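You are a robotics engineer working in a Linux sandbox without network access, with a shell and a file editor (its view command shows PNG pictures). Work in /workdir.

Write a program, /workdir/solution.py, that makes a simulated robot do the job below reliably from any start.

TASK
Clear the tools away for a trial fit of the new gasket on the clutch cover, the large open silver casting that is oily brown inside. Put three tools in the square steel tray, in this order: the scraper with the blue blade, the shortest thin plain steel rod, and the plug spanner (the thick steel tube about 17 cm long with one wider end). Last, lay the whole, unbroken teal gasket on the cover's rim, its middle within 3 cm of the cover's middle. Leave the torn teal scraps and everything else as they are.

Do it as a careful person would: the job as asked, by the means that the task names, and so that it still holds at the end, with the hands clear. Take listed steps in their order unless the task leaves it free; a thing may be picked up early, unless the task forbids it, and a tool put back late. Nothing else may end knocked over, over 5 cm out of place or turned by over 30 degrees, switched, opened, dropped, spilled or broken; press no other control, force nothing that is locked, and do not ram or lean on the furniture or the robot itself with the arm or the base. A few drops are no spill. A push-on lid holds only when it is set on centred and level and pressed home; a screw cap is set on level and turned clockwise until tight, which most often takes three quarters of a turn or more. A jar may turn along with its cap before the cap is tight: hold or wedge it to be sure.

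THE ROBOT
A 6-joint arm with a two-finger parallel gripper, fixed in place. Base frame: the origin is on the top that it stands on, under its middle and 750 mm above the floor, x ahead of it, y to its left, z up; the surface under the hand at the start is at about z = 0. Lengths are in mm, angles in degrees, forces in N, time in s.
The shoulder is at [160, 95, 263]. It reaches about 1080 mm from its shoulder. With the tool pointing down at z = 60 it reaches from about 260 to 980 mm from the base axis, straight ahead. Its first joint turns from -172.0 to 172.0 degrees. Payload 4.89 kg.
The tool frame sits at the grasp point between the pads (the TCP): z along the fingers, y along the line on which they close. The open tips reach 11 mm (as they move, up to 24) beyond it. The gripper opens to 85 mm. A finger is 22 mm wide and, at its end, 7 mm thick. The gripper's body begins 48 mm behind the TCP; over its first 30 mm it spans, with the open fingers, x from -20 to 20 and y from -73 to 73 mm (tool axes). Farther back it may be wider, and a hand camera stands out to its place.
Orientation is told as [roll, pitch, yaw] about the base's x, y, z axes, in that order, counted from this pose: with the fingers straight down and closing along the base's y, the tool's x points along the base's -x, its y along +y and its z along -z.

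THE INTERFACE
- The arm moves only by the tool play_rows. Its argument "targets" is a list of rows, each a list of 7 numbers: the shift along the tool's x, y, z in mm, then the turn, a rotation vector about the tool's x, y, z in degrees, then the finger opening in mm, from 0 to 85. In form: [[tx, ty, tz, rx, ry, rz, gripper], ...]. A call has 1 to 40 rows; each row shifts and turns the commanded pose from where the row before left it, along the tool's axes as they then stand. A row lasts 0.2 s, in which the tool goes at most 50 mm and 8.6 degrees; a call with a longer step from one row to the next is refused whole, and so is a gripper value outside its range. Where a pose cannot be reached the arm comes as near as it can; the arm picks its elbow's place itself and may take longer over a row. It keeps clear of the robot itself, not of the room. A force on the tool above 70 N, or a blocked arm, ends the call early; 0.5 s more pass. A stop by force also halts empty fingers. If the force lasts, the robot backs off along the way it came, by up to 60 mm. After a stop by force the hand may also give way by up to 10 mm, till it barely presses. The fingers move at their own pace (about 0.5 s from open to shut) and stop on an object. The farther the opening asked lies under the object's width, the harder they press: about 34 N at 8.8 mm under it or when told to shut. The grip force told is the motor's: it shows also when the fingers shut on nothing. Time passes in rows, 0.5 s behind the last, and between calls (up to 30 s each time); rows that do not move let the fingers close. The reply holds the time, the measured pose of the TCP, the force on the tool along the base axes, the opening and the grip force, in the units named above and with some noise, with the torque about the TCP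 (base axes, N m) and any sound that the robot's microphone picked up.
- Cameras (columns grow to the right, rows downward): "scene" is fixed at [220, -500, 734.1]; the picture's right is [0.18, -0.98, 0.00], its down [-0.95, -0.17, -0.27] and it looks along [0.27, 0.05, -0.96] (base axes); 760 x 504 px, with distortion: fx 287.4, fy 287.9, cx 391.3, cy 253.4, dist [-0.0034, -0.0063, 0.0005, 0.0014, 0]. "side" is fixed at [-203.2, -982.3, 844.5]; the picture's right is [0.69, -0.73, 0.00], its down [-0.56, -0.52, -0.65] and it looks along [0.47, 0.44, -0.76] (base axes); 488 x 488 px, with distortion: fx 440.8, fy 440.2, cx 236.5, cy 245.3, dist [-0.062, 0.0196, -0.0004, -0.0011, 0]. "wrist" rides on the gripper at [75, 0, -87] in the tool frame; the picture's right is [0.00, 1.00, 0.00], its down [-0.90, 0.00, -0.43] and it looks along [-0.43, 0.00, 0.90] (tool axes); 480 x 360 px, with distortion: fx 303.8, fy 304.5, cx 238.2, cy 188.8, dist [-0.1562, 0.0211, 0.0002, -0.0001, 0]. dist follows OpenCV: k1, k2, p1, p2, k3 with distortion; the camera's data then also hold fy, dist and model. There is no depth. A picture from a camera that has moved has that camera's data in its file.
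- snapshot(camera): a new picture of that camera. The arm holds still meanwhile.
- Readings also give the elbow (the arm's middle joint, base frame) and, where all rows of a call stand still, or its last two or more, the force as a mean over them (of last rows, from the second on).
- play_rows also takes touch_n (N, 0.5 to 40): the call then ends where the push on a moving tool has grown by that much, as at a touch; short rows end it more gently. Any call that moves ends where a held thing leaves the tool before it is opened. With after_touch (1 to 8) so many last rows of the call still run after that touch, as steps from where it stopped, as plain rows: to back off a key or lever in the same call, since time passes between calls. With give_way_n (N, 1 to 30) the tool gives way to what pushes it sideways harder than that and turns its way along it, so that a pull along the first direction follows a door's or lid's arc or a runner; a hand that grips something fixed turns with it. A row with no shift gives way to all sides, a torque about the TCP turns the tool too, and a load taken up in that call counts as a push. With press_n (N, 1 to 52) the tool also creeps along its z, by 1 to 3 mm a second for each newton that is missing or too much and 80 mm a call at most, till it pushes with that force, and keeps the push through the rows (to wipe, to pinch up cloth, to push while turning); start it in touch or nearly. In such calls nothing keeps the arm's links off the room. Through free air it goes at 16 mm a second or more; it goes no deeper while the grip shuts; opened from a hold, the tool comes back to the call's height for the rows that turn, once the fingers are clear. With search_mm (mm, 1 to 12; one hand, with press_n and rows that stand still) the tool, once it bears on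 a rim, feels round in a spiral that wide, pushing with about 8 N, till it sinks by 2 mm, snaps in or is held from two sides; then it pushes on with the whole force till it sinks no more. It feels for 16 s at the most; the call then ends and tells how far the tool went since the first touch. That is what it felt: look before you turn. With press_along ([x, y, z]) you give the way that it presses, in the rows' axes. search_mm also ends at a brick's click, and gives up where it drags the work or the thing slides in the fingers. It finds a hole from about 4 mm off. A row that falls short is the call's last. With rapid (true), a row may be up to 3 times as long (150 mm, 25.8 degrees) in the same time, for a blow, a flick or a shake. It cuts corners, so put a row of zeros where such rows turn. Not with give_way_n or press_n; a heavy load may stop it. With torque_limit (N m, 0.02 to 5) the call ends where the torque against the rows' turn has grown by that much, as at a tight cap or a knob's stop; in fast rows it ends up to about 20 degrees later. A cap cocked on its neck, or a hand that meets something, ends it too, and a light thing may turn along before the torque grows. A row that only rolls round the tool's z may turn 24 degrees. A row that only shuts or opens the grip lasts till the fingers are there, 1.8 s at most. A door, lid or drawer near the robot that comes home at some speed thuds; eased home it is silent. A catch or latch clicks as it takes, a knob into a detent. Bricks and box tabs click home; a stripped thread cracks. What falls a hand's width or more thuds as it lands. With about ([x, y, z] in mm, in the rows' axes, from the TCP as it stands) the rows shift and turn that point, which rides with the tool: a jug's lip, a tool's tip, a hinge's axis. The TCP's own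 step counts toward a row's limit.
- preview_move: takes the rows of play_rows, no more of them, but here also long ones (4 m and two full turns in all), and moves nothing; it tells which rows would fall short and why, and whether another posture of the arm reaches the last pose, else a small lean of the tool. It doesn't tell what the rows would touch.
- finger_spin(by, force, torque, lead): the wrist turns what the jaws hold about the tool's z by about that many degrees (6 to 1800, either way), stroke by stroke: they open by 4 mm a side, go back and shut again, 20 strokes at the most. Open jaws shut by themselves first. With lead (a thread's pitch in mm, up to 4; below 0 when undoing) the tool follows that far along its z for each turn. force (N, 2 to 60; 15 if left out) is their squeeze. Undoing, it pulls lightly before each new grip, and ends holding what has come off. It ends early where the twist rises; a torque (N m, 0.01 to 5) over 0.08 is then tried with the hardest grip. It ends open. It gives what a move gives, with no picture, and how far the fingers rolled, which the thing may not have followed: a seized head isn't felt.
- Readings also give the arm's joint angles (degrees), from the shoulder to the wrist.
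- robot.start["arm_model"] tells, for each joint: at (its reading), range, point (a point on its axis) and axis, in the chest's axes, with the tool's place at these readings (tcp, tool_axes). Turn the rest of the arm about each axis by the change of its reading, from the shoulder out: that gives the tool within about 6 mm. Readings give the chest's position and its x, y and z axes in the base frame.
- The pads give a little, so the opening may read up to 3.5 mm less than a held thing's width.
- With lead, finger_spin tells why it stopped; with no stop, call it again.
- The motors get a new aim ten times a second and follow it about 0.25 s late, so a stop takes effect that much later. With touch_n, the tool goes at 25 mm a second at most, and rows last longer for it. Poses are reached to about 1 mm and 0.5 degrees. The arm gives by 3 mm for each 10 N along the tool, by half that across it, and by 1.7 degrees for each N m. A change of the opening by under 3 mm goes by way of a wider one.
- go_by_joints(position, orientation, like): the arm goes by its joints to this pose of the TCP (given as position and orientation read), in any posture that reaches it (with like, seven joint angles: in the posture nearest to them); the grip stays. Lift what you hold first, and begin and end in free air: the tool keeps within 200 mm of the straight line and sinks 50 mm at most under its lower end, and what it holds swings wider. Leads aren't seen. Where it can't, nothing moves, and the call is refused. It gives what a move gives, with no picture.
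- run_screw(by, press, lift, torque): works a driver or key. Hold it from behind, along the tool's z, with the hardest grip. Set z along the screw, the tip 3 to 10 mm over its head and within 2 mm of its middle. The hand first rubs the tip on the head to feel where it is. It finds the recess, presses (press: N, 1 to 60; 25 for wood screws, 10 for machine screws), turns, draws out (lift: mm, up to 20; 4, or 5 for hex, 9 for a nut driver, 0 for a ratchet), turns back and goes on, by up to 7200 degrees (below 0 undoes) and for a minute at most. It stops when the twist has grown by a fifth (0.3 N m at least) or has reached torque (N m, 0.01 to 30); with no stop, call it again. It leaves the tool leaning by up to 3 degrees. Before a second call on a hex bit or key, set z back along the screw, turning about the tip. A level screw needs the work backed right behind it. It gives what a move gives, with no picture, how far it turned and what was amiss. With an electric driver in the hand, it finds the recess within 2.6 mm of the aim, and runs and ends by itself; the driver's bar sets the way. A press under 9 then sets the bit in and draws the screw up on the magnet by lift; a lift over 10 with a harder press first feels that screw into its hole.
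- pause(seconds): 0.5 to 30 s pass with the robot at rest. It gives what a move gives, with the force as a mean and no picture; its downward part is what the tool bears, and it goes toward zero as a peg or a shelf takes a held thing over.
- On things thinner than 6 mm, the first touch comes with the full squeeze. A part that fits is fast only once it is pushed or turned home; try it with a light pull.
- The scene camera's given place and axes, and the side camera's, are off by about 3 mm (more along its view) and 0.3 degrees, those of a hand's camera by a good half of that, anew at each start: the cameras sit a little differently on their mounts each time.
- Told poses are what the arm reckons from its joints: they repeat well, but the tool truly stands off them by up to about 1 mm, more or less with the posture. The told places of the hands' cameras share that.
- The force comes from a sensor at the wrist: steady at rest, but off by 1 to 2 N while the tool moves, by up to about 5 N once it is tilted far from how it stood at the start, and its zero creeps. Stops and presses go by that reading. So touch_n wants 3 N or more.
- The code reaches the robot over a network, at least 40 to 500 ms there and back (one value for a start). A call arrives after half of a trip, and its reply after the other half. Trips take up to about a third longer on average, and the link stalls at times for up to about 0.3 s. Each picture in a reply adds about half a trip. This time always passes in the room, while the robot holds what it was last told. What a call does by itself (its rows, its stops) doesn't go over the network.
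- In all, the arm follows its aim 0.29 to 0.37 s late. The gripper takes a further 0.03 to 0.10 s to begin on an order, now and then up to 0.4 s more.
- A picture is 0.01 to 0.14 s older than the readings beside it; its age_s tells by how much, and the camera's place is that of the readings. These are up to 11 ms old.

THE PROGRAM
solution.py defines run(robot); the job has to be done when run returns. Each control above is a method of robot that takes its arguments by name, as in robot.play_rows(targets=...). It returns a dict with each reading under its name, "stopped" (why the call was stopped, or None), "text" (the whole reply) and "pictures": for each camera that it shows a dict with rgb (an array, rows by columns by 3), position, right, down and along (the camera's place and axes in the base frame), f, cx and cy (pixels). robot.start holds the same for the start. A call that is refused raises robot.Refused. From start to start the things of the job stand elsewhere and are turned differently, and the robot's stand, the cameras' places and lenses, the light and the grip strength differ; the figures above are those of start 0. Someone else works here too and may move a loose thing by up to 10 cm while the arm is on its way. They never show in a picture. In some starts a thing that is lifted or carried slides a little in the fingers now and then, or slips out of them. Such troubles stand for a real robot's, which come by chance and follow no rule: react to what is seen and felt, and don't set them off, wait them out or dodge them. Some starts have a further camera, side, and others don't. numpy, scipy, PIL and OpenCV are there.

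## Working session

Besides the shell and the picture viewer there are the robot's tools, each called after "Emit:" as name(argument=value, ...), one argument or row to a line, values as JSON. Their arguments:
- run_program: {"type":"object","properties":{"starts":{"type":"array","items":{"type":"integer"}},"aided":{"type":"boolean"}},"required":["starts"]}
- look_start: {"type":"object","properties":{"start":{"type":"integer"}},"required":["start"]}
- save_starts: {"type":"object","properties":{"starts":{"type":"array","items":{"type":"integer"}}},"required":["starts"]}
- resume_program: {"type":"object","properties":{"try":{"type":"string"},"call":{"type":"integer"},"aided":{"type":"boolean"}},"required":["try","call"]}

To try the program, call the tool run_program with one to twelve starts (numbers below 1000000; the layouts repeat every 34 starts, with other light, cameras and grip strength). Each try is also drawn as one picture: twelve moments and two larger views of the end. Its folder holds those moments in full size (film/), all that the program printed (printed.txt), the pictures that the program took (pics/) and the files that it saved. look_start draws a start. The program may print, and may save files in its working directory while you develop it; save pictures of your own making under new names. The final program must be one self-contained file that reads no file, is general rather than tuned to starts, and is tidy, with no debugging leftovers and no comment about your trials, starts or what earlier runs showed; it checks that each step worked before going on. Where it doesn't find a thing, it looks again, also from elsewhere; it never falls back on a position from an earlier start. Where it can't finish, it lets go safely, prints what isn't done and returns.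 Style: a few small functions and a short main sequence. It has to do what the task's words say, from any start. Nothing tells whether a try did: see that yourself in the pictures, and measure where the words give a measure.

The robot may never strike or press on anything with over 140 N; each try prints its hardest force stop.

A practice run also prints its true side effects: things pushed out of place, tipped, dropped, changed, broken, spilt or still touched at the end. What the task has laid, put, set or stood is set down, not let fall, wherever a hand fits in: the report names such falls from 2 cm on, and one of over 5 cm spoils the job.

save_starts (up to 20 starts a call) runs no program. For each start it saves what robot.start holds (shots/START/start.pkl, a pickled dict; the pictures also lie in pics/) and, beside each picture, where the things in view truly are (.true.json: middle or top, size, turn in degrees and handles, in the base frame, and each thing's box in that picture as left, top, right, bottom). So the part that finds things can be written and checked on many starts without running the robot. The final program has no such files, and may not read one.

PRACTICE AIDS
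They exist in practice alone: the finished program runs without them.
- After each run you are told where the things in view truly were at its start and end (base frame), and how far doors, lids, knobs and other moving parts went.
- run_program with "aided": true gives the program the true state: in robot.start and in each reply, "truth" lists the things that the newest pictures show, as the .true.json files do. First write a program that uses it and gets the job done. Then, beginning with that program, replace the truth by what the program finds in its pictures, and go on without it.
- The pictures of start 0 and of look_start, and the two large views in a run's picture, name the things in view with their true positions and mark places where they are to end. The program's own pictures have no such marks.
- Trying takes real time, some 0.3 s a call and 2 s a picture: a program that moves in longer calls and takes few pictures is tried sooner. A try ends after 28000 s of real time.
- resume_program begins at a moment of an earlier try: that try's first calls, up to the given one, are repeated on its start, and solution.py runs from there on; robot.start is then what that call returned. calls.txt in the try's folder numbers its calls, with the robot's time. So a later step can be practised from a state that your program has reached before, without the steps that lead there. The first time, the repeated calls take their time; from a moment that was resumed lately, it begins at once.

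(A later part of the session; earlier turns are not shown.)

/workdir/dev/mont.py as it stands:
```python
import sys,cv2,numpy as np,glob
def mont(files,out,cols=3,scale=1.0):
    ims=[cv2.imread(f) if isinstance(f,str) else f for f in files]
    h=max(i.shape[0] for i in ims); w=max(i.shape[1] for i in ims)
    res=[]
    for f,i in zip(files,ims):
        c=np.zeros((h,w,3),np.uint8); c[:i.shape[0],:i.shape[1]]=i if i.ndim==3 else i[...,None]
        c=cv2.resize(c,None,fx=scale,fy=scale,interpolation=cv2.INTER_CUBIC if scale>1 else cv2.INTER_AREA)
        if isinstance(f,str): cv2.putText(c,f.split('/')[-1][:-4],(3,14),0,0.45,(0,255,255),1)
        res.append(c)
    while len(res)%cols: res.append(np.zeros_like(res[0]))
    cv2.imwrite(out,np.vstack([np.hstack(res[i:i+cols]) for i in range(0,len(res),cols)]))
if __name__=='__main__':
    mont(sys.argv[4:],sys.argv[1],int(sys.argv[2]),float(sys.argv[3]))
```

View /workdir/view/a.png

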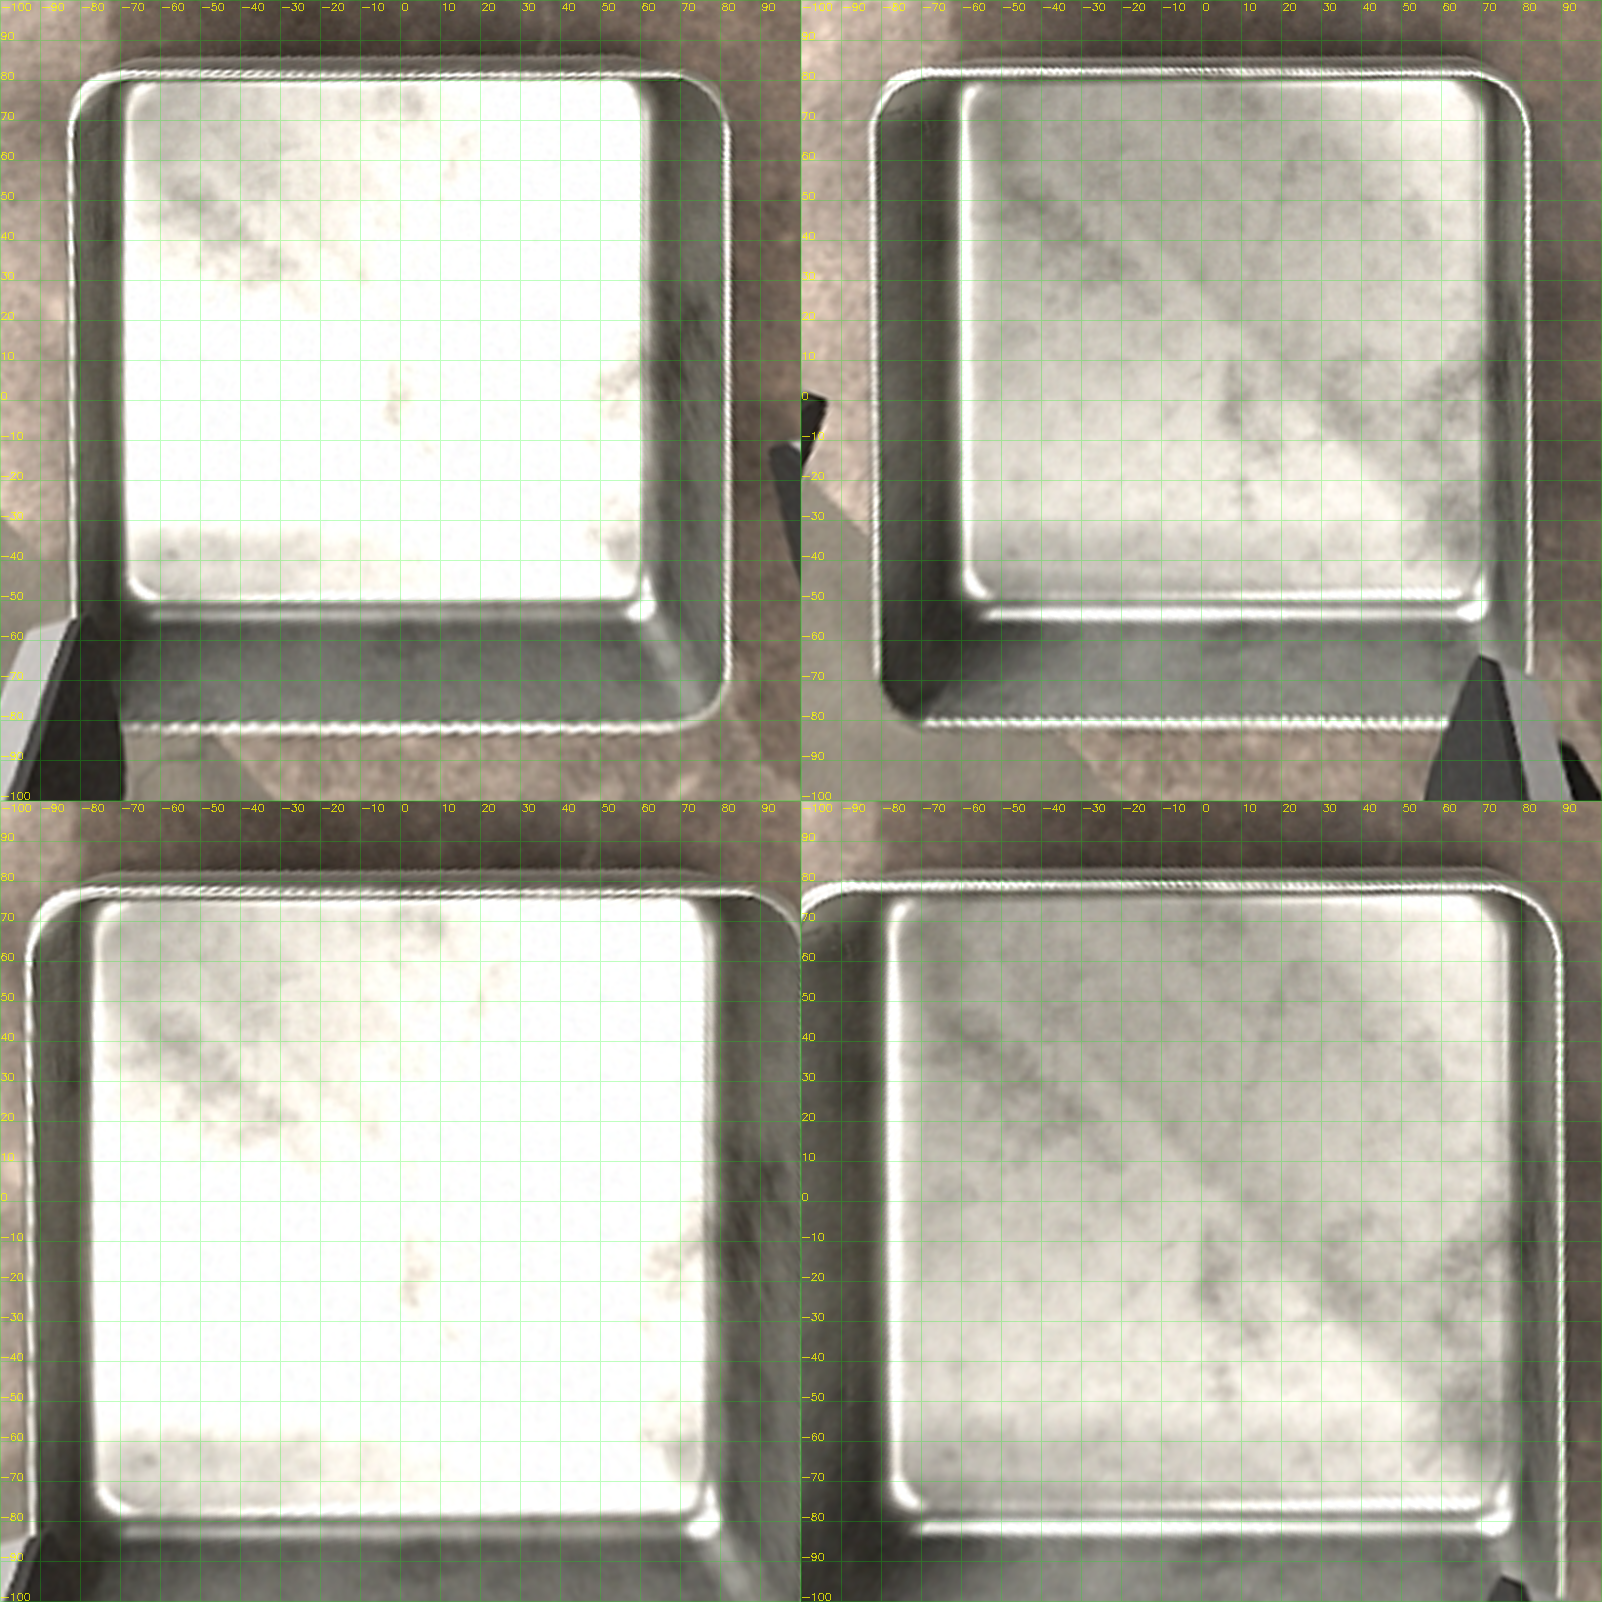

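View /workdir/view/b.png

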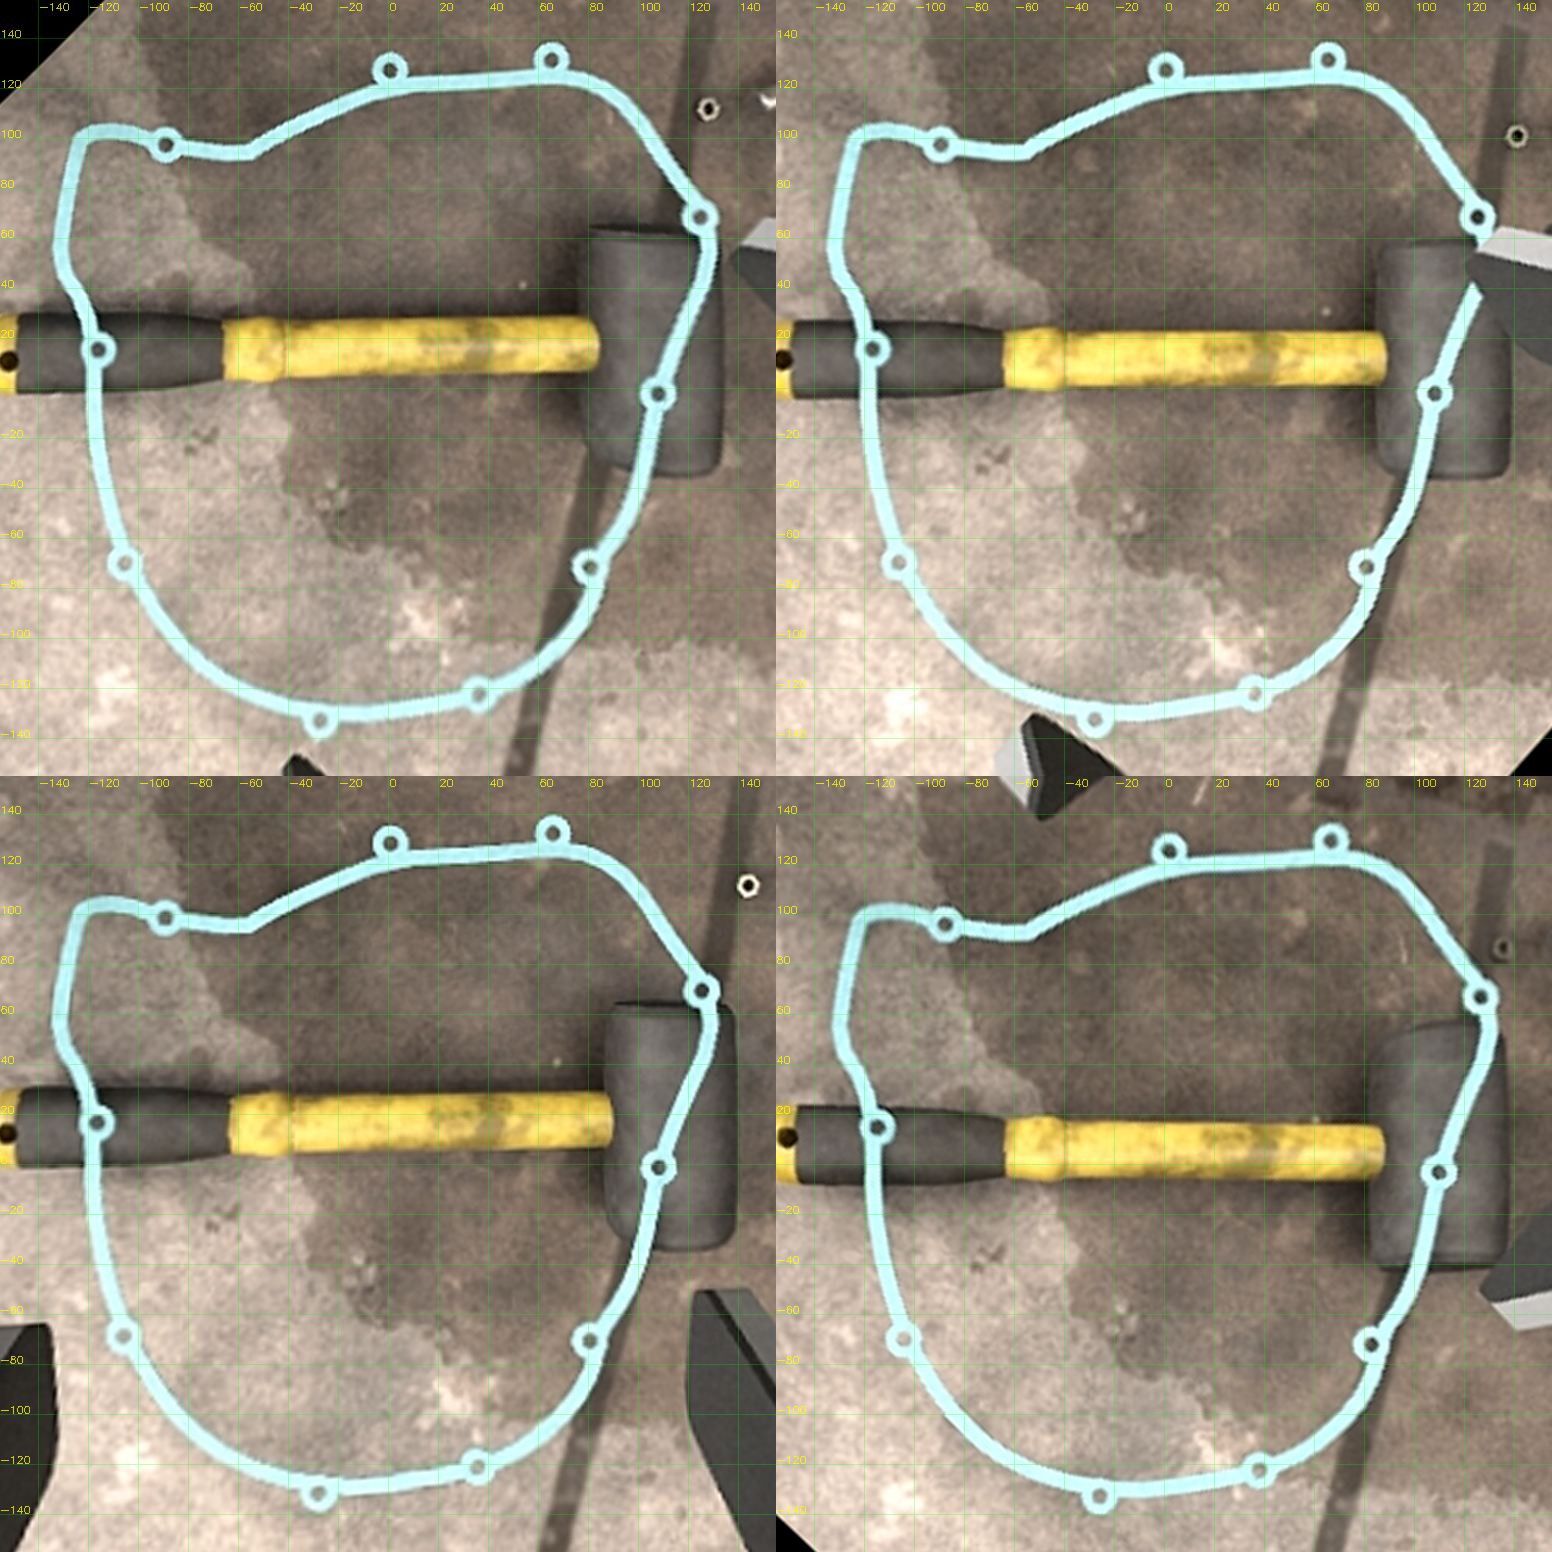

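View /workdir/view/c.png

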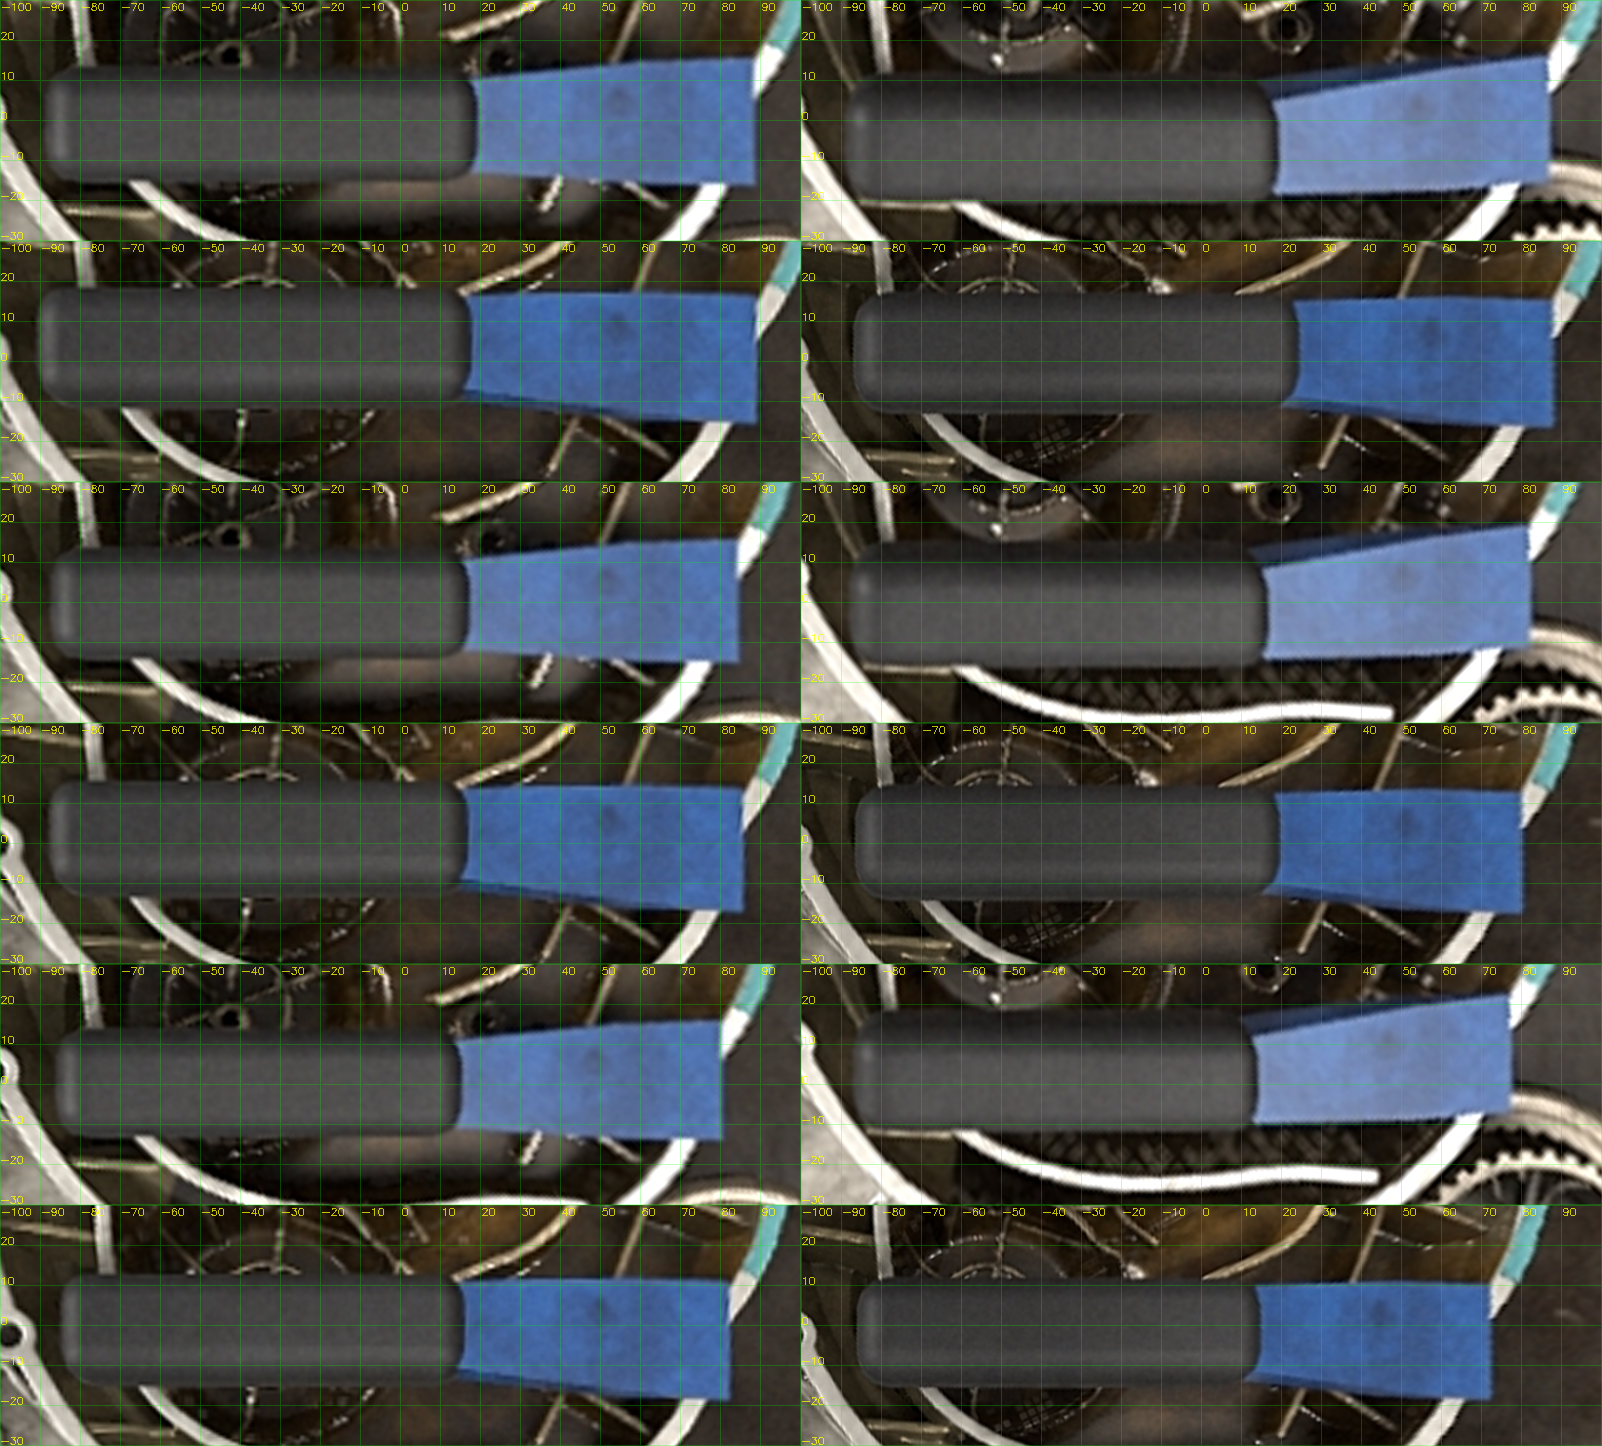

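```bash
cd /workdir; cat > dev/aided1.py <<'EOF'
import numpy as np, cv2
from scipy.spatial.transform import Rotation as Rot
DOWN = np.diag([-1.0, 1.0, -1.0]); UP=np.array([0,0,1.])
TIP=24.4
def rot(axis,deg): return Rot.from_rotvec(np.radians(deg)*np.asarray(axis,float)).as_matrix()
def flat(deg): return np.array([np.cos(np.radians(deg)),np.sin(np.radians(deg)),0])
def heading(v): return np.degrees(np.arctan2(v[1],v[0]))
def wrap(a): return (a+180)%360-180
def frame(yaw=0.0, pitch=0.0, roll=0.0):
    return rot(UP,yaw)@rot([1,0,0],roll)@DOWN@rot([0,1,0],pitch)
AX=np.array([60.,0,263])
def posture(p,R):
    w=p-242*R[:,2]-AX; r=np.hypot(*w[:2])
    j1=heading(w)-np.degrees(np.arcsin(min(1,127/r)))
    side=flat(j1+90); a5=np.cross(R[:,2],side); a5/=np.linalg.norm(a5)
    e=w-127*side-100*a5
    return j1,np.linalg.norm(e)
def split(p,R):
    ax=np.cross(-UP,R[:,2]); n=np.linalg.norm(ax)
    sw=ax/max(n,1e-9)*np.arctan2(n,-R[2,2])
    yaw=heading((Rot.from_rotvec(-sw).as_matrix()@R@DOWN)[:,0]); j1=posture(p,R)[0]
    return np.r_[p,sw,j1+wrap(yaw-j1)]
def join(q): return q[:3],Rot.from_rotvec(q[3:6]).as_matrix()@rot(UP,q[6])@DOWN
class Arm:
    def __init__(s, robot):
        s.robot = robot; s.T={}; s.note(robot.start); s.grip = 85.
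    def truth(s,r):
        for t in r.get('truth') or []:
            o=s.T.get(t['name'])
            if o and t['name'] in NAMES and (np.abs(np.subtract(o['centre'],t['centre'])).max()>2 or abs(o['yaw']-t['yaw'])>2):
                print('   truth',s.last['t'],t['name'],t['centre'],t['yaw'],t['tilt'],'in hand',(s.R.T@(t['centre']-s.p)).round(0),'tcp',s.p.round(0))
            s.T[t['name']]=t
    def note(s, r):
        s.last = r
        s.p = np.array(r['position'], float)
        s.R = Rot.from_euler('xyz', r['orientation'], degrees=True).as_matrix() @ DOWN
        s.truth(r)
        return r
    def move(s, p, R=None, step=45.0, turn=8.0, **kw):
        p=np.array(p,float); R=s.R if R is None else R
        a,b=split(s.p,s.R),split(p,R)
        ang=np.degrees(np.linalg.norm(b[3:6]-a[3:6]))+abs(b[6]-a[6])
        n=int(max(1,np.ceil(np.linalg.norm(p-s.p)/step),np.ceil(ang/turn)))
        P=[join(a+(b-a)*i/n) for i in range(n+1)]
        rows=[[*map(float,R0.T@(p1-p0)),*map(float,Rot.from_matrix(R0.T@R1).as_rotvec(degrees=True)),float(s.grip)] for (p0,R0),(p1,R1) in zip(P,P[1:])]
        for i in range(0, len(rows), 40):
            r = s.note(s.robot.play_rows(targets=rows[i:i+40], **kw))
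            if r['stopped']:
                print('stopped', r['stopped'][:70], s.p, r['ft_force'], 'goal',p.round(1)); break
        else:
            if np.linalg.norm(s.p-p)>2.5: print('off',(s.p-p).round(1), r['text'][-200:])
        return r
    def fingers(s, w, n=1):
        s.grip = w
        r=s.note(s.robot.play_rows(targets=[[0,0,0,0,0,0,float(w)]]*n))
        print('fingers',w,r['gripper_width'],r['finger_force'],r['ft_force'], r['t'])
    def snap(s, cam='wrist'):
        r=s.robot.snapshot(camera=cam); s.truth(r); return r['pictures'][cam]
    def look(s, at, dist, yaw, pitch=0.0):
        R = frame(yaw, pitch)
        cam = np.array(at, float) - R @ np.array([-0.43, 0, 0.903]) * dist
        s.move(cam - R @ np.array([75., 0, -87]), R)
        return s.snap()
NAMES=['blue plastic scraper','short steel bar','long plug spanner','new cover gasket','clutch cover','steel soaking tray']
TOOLS=[dict(name=NAMES[0],off=0,grip=-55,open=44,e=9,half=11,maxp=25),
       dict(name=NAMES[1],off=28.3,grip=0,open=20,e=11,half=4,maxp=25),
       dict(name=NAMES[2],off=-95.5,grip=-58,open=34,e=8.5,half=10.5,maxp=6)]
def tcp_for(t,pitch): return TIP-(t['e']-11*np.sin(np.radians(abs(pitch))))/np.cos(np.radians(pitch))
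def slots(tray):
    c=np.array([*tray['centre'][:2],0.]); rad=heading(c-AX)
    B=rad+(tray['yaw']+45-rad+45)%90-45; A=B+(90 if B<rad else -90)
    return [(c-3*flat(A),A),(c-32*flat(B),A),(c-6*flat(B),B)]
def plan(t,c,h,pitches):
    best=None
    for gp in pitches:
        for res in (0,4,8,12):
            for roll in range(-36,37,3):
                R=frame(h,-gp-res,roll); g=c+flat(h)*t['grip']+UP*(t['half']+5); p=g-R[:,2]*tcp_for(t,gp)
                if max(posture(p,R)[1],posture(p+UP*80,R)[1])>808: continue
                cost=gp**2*.3+res**2*(3 if t['maxp']>10 else 1)+roll**2
                if best is None or cost<best[0]: best=(cost,gp,res,roll,p,R)
    return best
def run(robot):
    a=Arm(robot); C=lambda n: np.array(a.T[n]['centre'])
    d=a.p-AX; a.move(a.p-np.r_[d[:2]/np.hypot(*d[:2])*max(0,min(80,np.hypot(*d[:2])-330)),0])
    c=C(NAMES[4]); a.look([c[0],c[1],63],320,-35,0); a.look([c[0],c[1],63],300,20,0)
    a.move([300,-450,220],frame(-50))
    c=C(NAMES[5]); a.look(c,380,heading(c-AX),-15); a.snap('scene')
    for k,t in enumerate(TOOLS):
        print('==',t['name'])
        a.move([330,-400,170],frame(-50))
        c=C(t['name']); rad=heading(c-AX)
        a.look(c,250,rad-25,0); a.look(c,250,rad+25,0)
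        c=C(t['name']); h=a.T[t['name']]['yaw']+t['off']
        b=plan(t,*slots(a.T[NAMES[5]])[k],[g for g in (0,6,10,15,20,25) if g<=t['maxp'] and (g>=10 or k!=1)]); print('plan',b[:4])
        gp=b[1]; R=frame(h,-gp); g=c+flat(h)*t['grip']; p=g-R[:,2]*tcp_for(t,gp)
        a.grip=t['open']; a.move(p+UP*70,R); a.snap()
        if np.linalg.norm(C(t['name'])-c)>3:
            print('MOVED'); c=C(t['name']); h=a.T[t['name']]['yaw']+t['off']; R=frame(h,-gp); g=c+flat(h)*t['grip']; p=g-R[:,2]*tcp_for(t,gp); a.move(p+UP*70,R); a.snap()
        a.move(p+UP*25,R); a.snap(); a.move(p,R,step=5,touch_n=5); a.fingers(0,2); a.snap()
        a.move([p[0],p[1],115],R,step=20); a.snap(); print('w',a.last['gripper_width'],a.last['ft_force'],a.last['torque'])
        b=plan(t,*slots(a.T[NAMES[5]])[k],[gp]); p,R=b[4:]
        a.move([330,-560,110],frame(-60,-gp),step=35); a.snap(); 
        a.move(p+UP*80,R,step=35); a.snap(); print('w',a.last['gripper_width'],a.last['ft_force'],a.last['torque'],a.last['text'].split('\n')[7], posture(a.p,a.R))
        b=plan(t,*slots(a.T[NAMES[5]])[k],[gp]) or b; 
        if np.linalg.norm(b[4]-p)>3: print('TRAY MOVED'); p,R=b[4:]; a.move(p+UP*80,R,step=35); a.snap()
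        a.move(p+UP*45,R); a.move(p-UP*8,R,step=4,touch_n=4); a.snap()
        a.fingers(t['open'],2); a.move(a.p+UP*80); a.grip=85
        c=C(NAMES[5]); a.look(c,300,heading(c-AX),-15)
    print('== gasket')
    a.move([200,-560,220],frame(-70))
    c=C(NAMES[3]); a.look(c,360,-90,10); a.look(c,360,-45,10)
    c=C(NAMES[3]); G=rot(UP,a.T[NAMES[3]]['yaw'])@rot([0,1,0],-7)
    loc=np.array([4,-127.5,0.]); Rl=frame(8)
    R=G@Rl; p=c+G@loc-R[:,2]*(TIP-10)
    a.grip=26; a.move(p+UP*70,R); a.snap(); a.move(p,R,step=5,touch_n=5); a.snap(); a.fingers(0,2); a.snap(); a.snap('scene')
    a.move(p+UP*70,R,step=10); a.snap(); a.snap('scene'); print('w',a.last['gripper_width'],a.last['ft_force'],a.last['torque'])
    G=rot(UP,a.T[NAMES[4]]['yaw']); c=C(NAMES[4])+G@[5.5,11,0]; c[2]=63.5
    R=G@Rl; p=c+G@loc-R[:,2]*(TIP-10)
    a.move(p+UP*50,R,step=25); a.snap(); a.snap('scene')
    a.move(p,R,step=4,touch_n=4); a.snap(); a.fingers(14,2); a.snap(); a.fingers(26,2); a.move(a.p+UP*60)
    a.grip=85; c=C(NAMES[4]); a.look([c[0],c[1],63],320,-35,0); a.look([c[0],c[1],63],300,20,0); a.snap('scene')
EOF
cp dev/aided1.py solution.py
```

```text
(no output)
```

Emit:
run_program(
  starts=[0],
  aided=true,
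)

```text
start 0: the program ran to its end; ended at 158 s after 113 calls; force stops 0; side effects: none; picture: runs/006_start0/film.png
truly, at the start (base frame, mm): blue plastic scraper middle [380.0, -229.0, 73.0], turned -45.0 degrees; steel soaking tray middle [235.0, -895.0, 20.0], turned 1.0 degrees; short steel bar middle [436.0, -164.0, 24.0], turned -49.0 degrees; long plug spanner middle [561.0, -521.0, 10.0], turned -45.0 degrees; new cover gasket middle [53.0, -493.0, 43.0], turned -45.0 degrees; clutch cover middle [418.0, -182.0, 31.0], turned -45.0 degrees; folding footrest middle [569.0, -157.0, 303.0], turned to -0.0 degrees (shut 0.0, open 80.0); rear brake pedal middle [621.0, -282.0, 264.0], turned to -0.0 degrees (shut 0.0, open 11.0); clutch release lever middle [405.0, -50.0, 31.0], turned to -0.0 degrees (shut 0.0, open 35.0); clutch hub middle [401.0, -378.0, 16.0], turned -45.0 degrees; dried mud crumb middle [662.0, -190.0, 4.0], turned -45.0 degrees; gasket scrap middle [203.0, -207.0, 1.0], turned -45.0 degrees; black breather cover middle [221.0, -64.0, 10.0], turned -45.0 degrees; torn gasket strip middle [324.0, 29.0, 1.0], turned -45.0 degrees; T-handle socket wrench middle [539.0, -478.0, 7.0], turned -45.0 degrees; yellow oil pump gear middle [820.0, -300.0, 278.0], turned to 0.0 degrees (shut 0.0, open 360.0)
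truly, at the end (base frame, mm): blue plastic scraper middle [243.0, -898.0, 15.0], turned -136.0 degrees; steel soaking tray middle [235.0, -895.0, 20.0], turned 1.0 degrees; short steel bar middle [212.0, -873.0, 9.0], turned -161.0 degrees; long plug spanner middle [231.0, -889.0, 33.0], turned 50.0 degrees; new cover gasket middle [53.0, -493.0, 43.0], turned -45.0 degrees; clutch cover middle [418.0, -182.0, 31.0], turned -45.0 degrees; folding footrest middle [569.0, -157.0, 303.0], turned to -0.0 degrees (shut 0.0, open 80.0); clutch release lever middle [405.0, -50.0, 31.0], turned to -0.0 degrees (shut 0.0, open 35.0); rear brake pedal middle [621.0, -282.0, 264.0], turned to -0.0 degrees (shut 0.0, open 11.0); gasket scrap middle [203.0, -207.0, 1.0], turned -45.0 degrees; clutch hub middle [401.0, -378.0, 16.0], turned -45.0 degrees; black breather cover middle [221.0, -64.0, 10.0], turned -45.0 degrees; torn gasket strip middle [324.0, 29.0, 1.0], turned -45.0 degrees; dried mud crumb middle [662.0, -190.0, 4.0], turned -45.0 degrees; T-handle socket wrench middle [539.0, -478.0, 7.0], turned -45.0 degrees; thin gasket shred middle [601.0, -453.0, 1.0], turned -45.0 degrees
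truly, parts that move: folding footrest turns from 0 (shut) to 80 (open) degrees: -0 at the start, -0 to -0 on the way, -0 at the end; rear brake pedal turns from 0 (shut) to 11 (open) degrees: -0 at the start, -0 to -0 on the way, -0 at the end; clutch release lever turns from 0 (shut) to 35 (open) degrees: -0 at the start, -0 to -0 on the way, -0 at the end; yellow oil pump gear turns from 0 (shut) to 360 (open) degrees: 0 at the start, 0 to 0 on the way, 0 at the end
by as much as was ask [ 213.8 -871.3   28.9] [0.3, -0.4, 1.2] goal [ 213.8 -870.9   15.9]
   truth 81.8 blue plastic scraper [243.0, -898.0, 15.0] -136.0 0 in hand [ 3. 40. 13.] tcp [ 214. -871.   29.]
   truth 81.8 short steel bar [212.0, -873.0, 9.0] -161.0 13 in hand [ 1. -0. 20.] tcp [ 214. -871.   29.]
fingers 20 20.4 0.1 [0.4, 0.0, 0.8] 81.8
== long plug spanner
plan (0.0, 0, 0, 0)
   truth 104.4 long plug spanner [564.0, -524.0, 10.0] -44.0 9 in hand [-57.   4.  16.] tcp [ 606. -485.   26.]
fingers 0 19.7 34.1 [0.7, 0.0, 1.0] 104.4
   truth 106.6 long plug spanner [564.0, -523.0, 99.0] -44.0 9 in hand [-57.   3.  16.] tcp [ 606. -484.  115.]
w 19.7 [0.2, -0.4, -1.0] [0.09, -0.01, 0.01]
   truth 110.9 long plug spanner [362.0, -608.0, 94.0] 37.0 9 in hand [-57.   2.  16.] tcp [ 331. -560.  110.]
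   truth 114.1 long plug spanner [231.0, -889.0, 97.0] 52.0 9 in hand [-58.   2.  16.] tcp [ 188. -850.  113.]
w 19.7 [0.5, -0.3, -1.1] [0.06, 0.12, 0.01] joint angles: [-90.4, 61.4, 0.0, 45.1, 106.5, 89.9, -46.3] (np.float64(-89.94626750735365), np.float64(755.7187436483556))
   truth 115.8 long plug spanner [232.0, -889.0, 60.0] 52.0 9 in hand [-58.   2.  16.] tcp [ 190. -850.   76.]
   truth 118.4 long plug spanner [232.0, -890.0, 34.0] 52.0 9 in hand [-57.   2.  15.] tcp [ 189. -852.   49.]
stopped stopped in row 9: the force on the tool changed by as much as was aske [ 189.4 -851.6   49.1] [0.4, -0.3, -0.9] goal [ 189.  -850.5   23.4]
fingers 34 34.0 0.1 [0.1, -0.1, 0.1] 120.2
== gasket
off [25.6 47.7 67. ] ; short by 42.0 mm and 4.0 degrees)
joints allow a turn about the tool's z of: [240.0, -100.0]
chest position: [-0.1, 0.2, 263.0]
chest axes: [[1.0, -0.0001, 0.0], [0.0001, 1.0, 0.0], [0.0, 0.0, 1.0]]
off [ 25.6  47.8 135.8] t's body; short by 4.0 mm and 0.0 degrees)
joints allow a turn about the tool's z of: [240.0, -100.0]
chest position: [-0.1, 0.2, 263.0]
chest axes: [[1.0, 0.0, 0.0], [0.0, 1.0, 0.0], [0.0, 0.0, 1.0]]
fingers 0 0.0 27.5 [0.1, -0.4, 0.6] 137.1
off [25.6 47.8 65.8] t's body; short by 9.0 mm and 1.0 degrees)
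joints allow a turn about the tool's z of: [240.0, -100.0]
chest position: [-0.1, 0.2, 263.0]
chest axes: [[1.0, 0.0, 0.0], [0.0, 1.0, 0.0], [0.0, 0.0, 1.0]]
w 0.0 [0.0, -0.2, 0.9] [0.01, 0.02, 0.01]
stopped stopped in row 13: the force on the tool changed by as much as was ask [ 342.7 -270.8   86.3] [0.0, -0.3, 0.4] goal [ 342.3 -271.1   77.9]
fingers 14 13.9 0.0 [0.2, -0.1, 0.3] 150.2
fingers 26 25.8 0.0 [0.3, -0.2, 0.4] 152.0
```

```bash
cd /workdir; cat runs/006_start0/printed.txt | cut -c1-220 | head -50; f=(runs/006_start0/pics/*wrist.png); echo ${#f[@]}; python3 dev/mont.py view/a.png 5 0.7 ${f[@]:3:31}
```

```text
== blue plastic scraper
plan (0.0, 0, 0, 0)
fingers 0 27.9 33.7 [0.0, 0.8, 2.4] 28.2
   truth 30.0 blue plastic scraper [380.0, -230.0, 99.0] -45.0 0 in hand [-55.  -0.  15.] tcp [ 341. -190.  114.]
w 27.9 [0.5, -0.2, -0.9] [0.05, 0.07, -0.01]
   truth 34.4 blue plastic scraper [359.0, -607.0, 96.0] -60.0 0 in hand [-55.   0.  15.] tcp [ 331. -559.  111.]
   truth 37.6 blue plastic scraper [238.0, -893.0, 95.0] -134.0 0 in hand [-55.   0.  16.] tcp [ 276. -853.  111.]
w 27.9 [0.7, -0.6, -0.4] [0.08, 0.1, 0.02] joint angles: [-84.5, 65.9, 0.0, 36.4, 102.0, 90.1, 49.3] (np.float64(-84.0758720848998), np.float64(777.1924850291747))
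   truth 39.1 blue plastic scraper [238.0, -893.0, 61.0] -134.0 0 in hand [-55.   0.  15.] tcp [ 276. -853.   76.]
   truth 42.7 blue plastic scraper [237.0, -893.0, 15.0] -134.0 0 in hand [-55.   0.  15.] tcp [ 276. -854.   30.]
stopped stopped in row 14: the force on the tool changed by as much as was ask [ 275.5 -853.5   30.1] [0.8, 0.0, 1.5] goal [ 275.3 -853.3   23.4]
fingers 44 43.9 0.1 [1.0, 0.0, 0.6] 44.6
== short steel bar
plan (30.0, 10, 0, 0)
fingers 0 9.9 33.3 [-0.9, -1.1, 0.6] 65.2
   truth 67.3 short steel bar [436.0, -164.0, 101.0] -49.0 4 in hand [-0. -0. 14.] tcp [ 434. -163.  115.]
w 9.5 [-0.2, -0.6, -0.6] [0.09, -0.03, 0.01]
   truth 71.8 short steel bar [331.0, -561.0, 97.0] -88.0 3 in hand [ 0.  0. 14.] tcp [ 330. -559.  111.]
   truth 75.2 short steel bar [212.0, -873.0, 89.0] -162.0 4 in hand [-1.  0. 14.] tcp [ 214. -871.  103.]
w 9.5 [0.4, 0.2, 0.1] [-0.01, 0.05, 0.0] joint angles: [-86.8, 63.2, 0.0, 45.3, 115.0, 97.0, 47.1] (np.float64(-86.28370054560006), np.float64(755.3521190354184))
   truth 76.7 short steel bar [212.0, -873.0, 56.0] -162.0 4 in hand [ 0. -0. 15.] tcp [ 214. -871.   70.]
   truth 80.0 short steel bar [212.0, -874.0, 15.0] -162.0 4 in hand [-1.  1. 14.] tcp [ 214. -871.   29.]
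stopped stopped in row 13: the force on the tool changed by as much as was ask [ 213.8 -871.3   28.9] [0.3, -0.4, 1.2] goal [ 213.8 -870.9   15.9]
   truth 81.8 blue plastic scraper [243.0, -898.0, 15.0] -136.0 0 in hand [ 3. 40. 13.] tcp [ 214. -871.   29.]
   truth 81.8 short steel bar [212.0, -873.0, 9.0] -161.0 13 in hand [ 1. -0. 20.] tcp [ 214. -871.   29.]
fingers 20 20.4 0.1 [0.4, 0.0, 0.8] 81.8
== long plug spanner
plan (0.0, 0, 0, 0)
   truth 104.4 long plug spanner [564.0, -524.0, 10.0] -44.0 9 in hand [-57.   4.  16.] tcp [ 606. -485.   26.]
fingers 0 19.7 34.1 [0.7, 0.0, 1.0] 104.4
   truth 106.6 long plug spanner [564.0, -523.0, 99.0] -44.0 9 in hand [-57.   3.  16.] tcp [ 606. -484.  115.]
w 19.7 [0.2, -0.4, -1.0] [0.09, -0.01, 0.01]
   truth 110.9 long plug spanner [362.0, -608.0, 94.0] 37.0 9 in hand [-57.   2.  16.] tcp [ 331. -560.  110.]
   truth 114.1 long plug spanner [231.0, -889.0, 97.0] 52.0 9 in hand [-58.   2.  16.] tcp [ 188. -850.  113.]
w 19.7 [0.5, -0.3, -1.1] [0.06, 0.12, 0.01] joint angles: [-90.4, 61.4, 0.0, 45.1, 106.5, 89.9, -46.3] (np.float64(-89.94626750735365), np.float64(755.7187436483556))
   truth 115.8 long plug spanner [232.0, -889.0, 60.0] 52.0 9 in hand [-58.   2.  16.] tcp [ 190. -850.   76.]
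   truth 118.4 long plug spanner [232.0, -890.0, 34.0] 52.0 9 in hand [-57.   2.  15.] tcp [ 189. -852.   49.]
stopped stopped in row 9: the force on the tool changed by as much as was aske [ 189.4 -851.6   49.1] [0.4, -0.3, -0.9] goal [ 189.  -850.5   23.4]
fingers 34 34.0 0.1 [0.1, -0.1, 0.1] 120.2
== gasket
off [25.6 47.7 67. ] ; short by 42.0 mm and 4.0 degrees)
joints allow a turn about the tool's z of: [240.0, -100.0]
chest position: [-0.1, 0.2, 263.0]
chest axes: [[1.0, -0.0001, 0.0], [0.0001, 1.0, 0.0], [0.0, 0.0, 1.0]]
off [ 25.6  47.8 135.8] t's body; short by 4.0 mm and 0.0 degrees)
joints allow a turn about the tool's z of: [240.0, -100.0]
chest position: [-0.1, 0.2, 263.0]
chest axes: [[1.0, 0.0, 0.0], [0.0, 1.0, 0.0], [0.0, 0.0, 1.0]]
fingers 0 0.0 27.5 [0.1, -0.4, 0.6] 137.1
off [25.6 47.8 65.8] t's body; short by 9.0 mm and 1.0 degrees)
45
```

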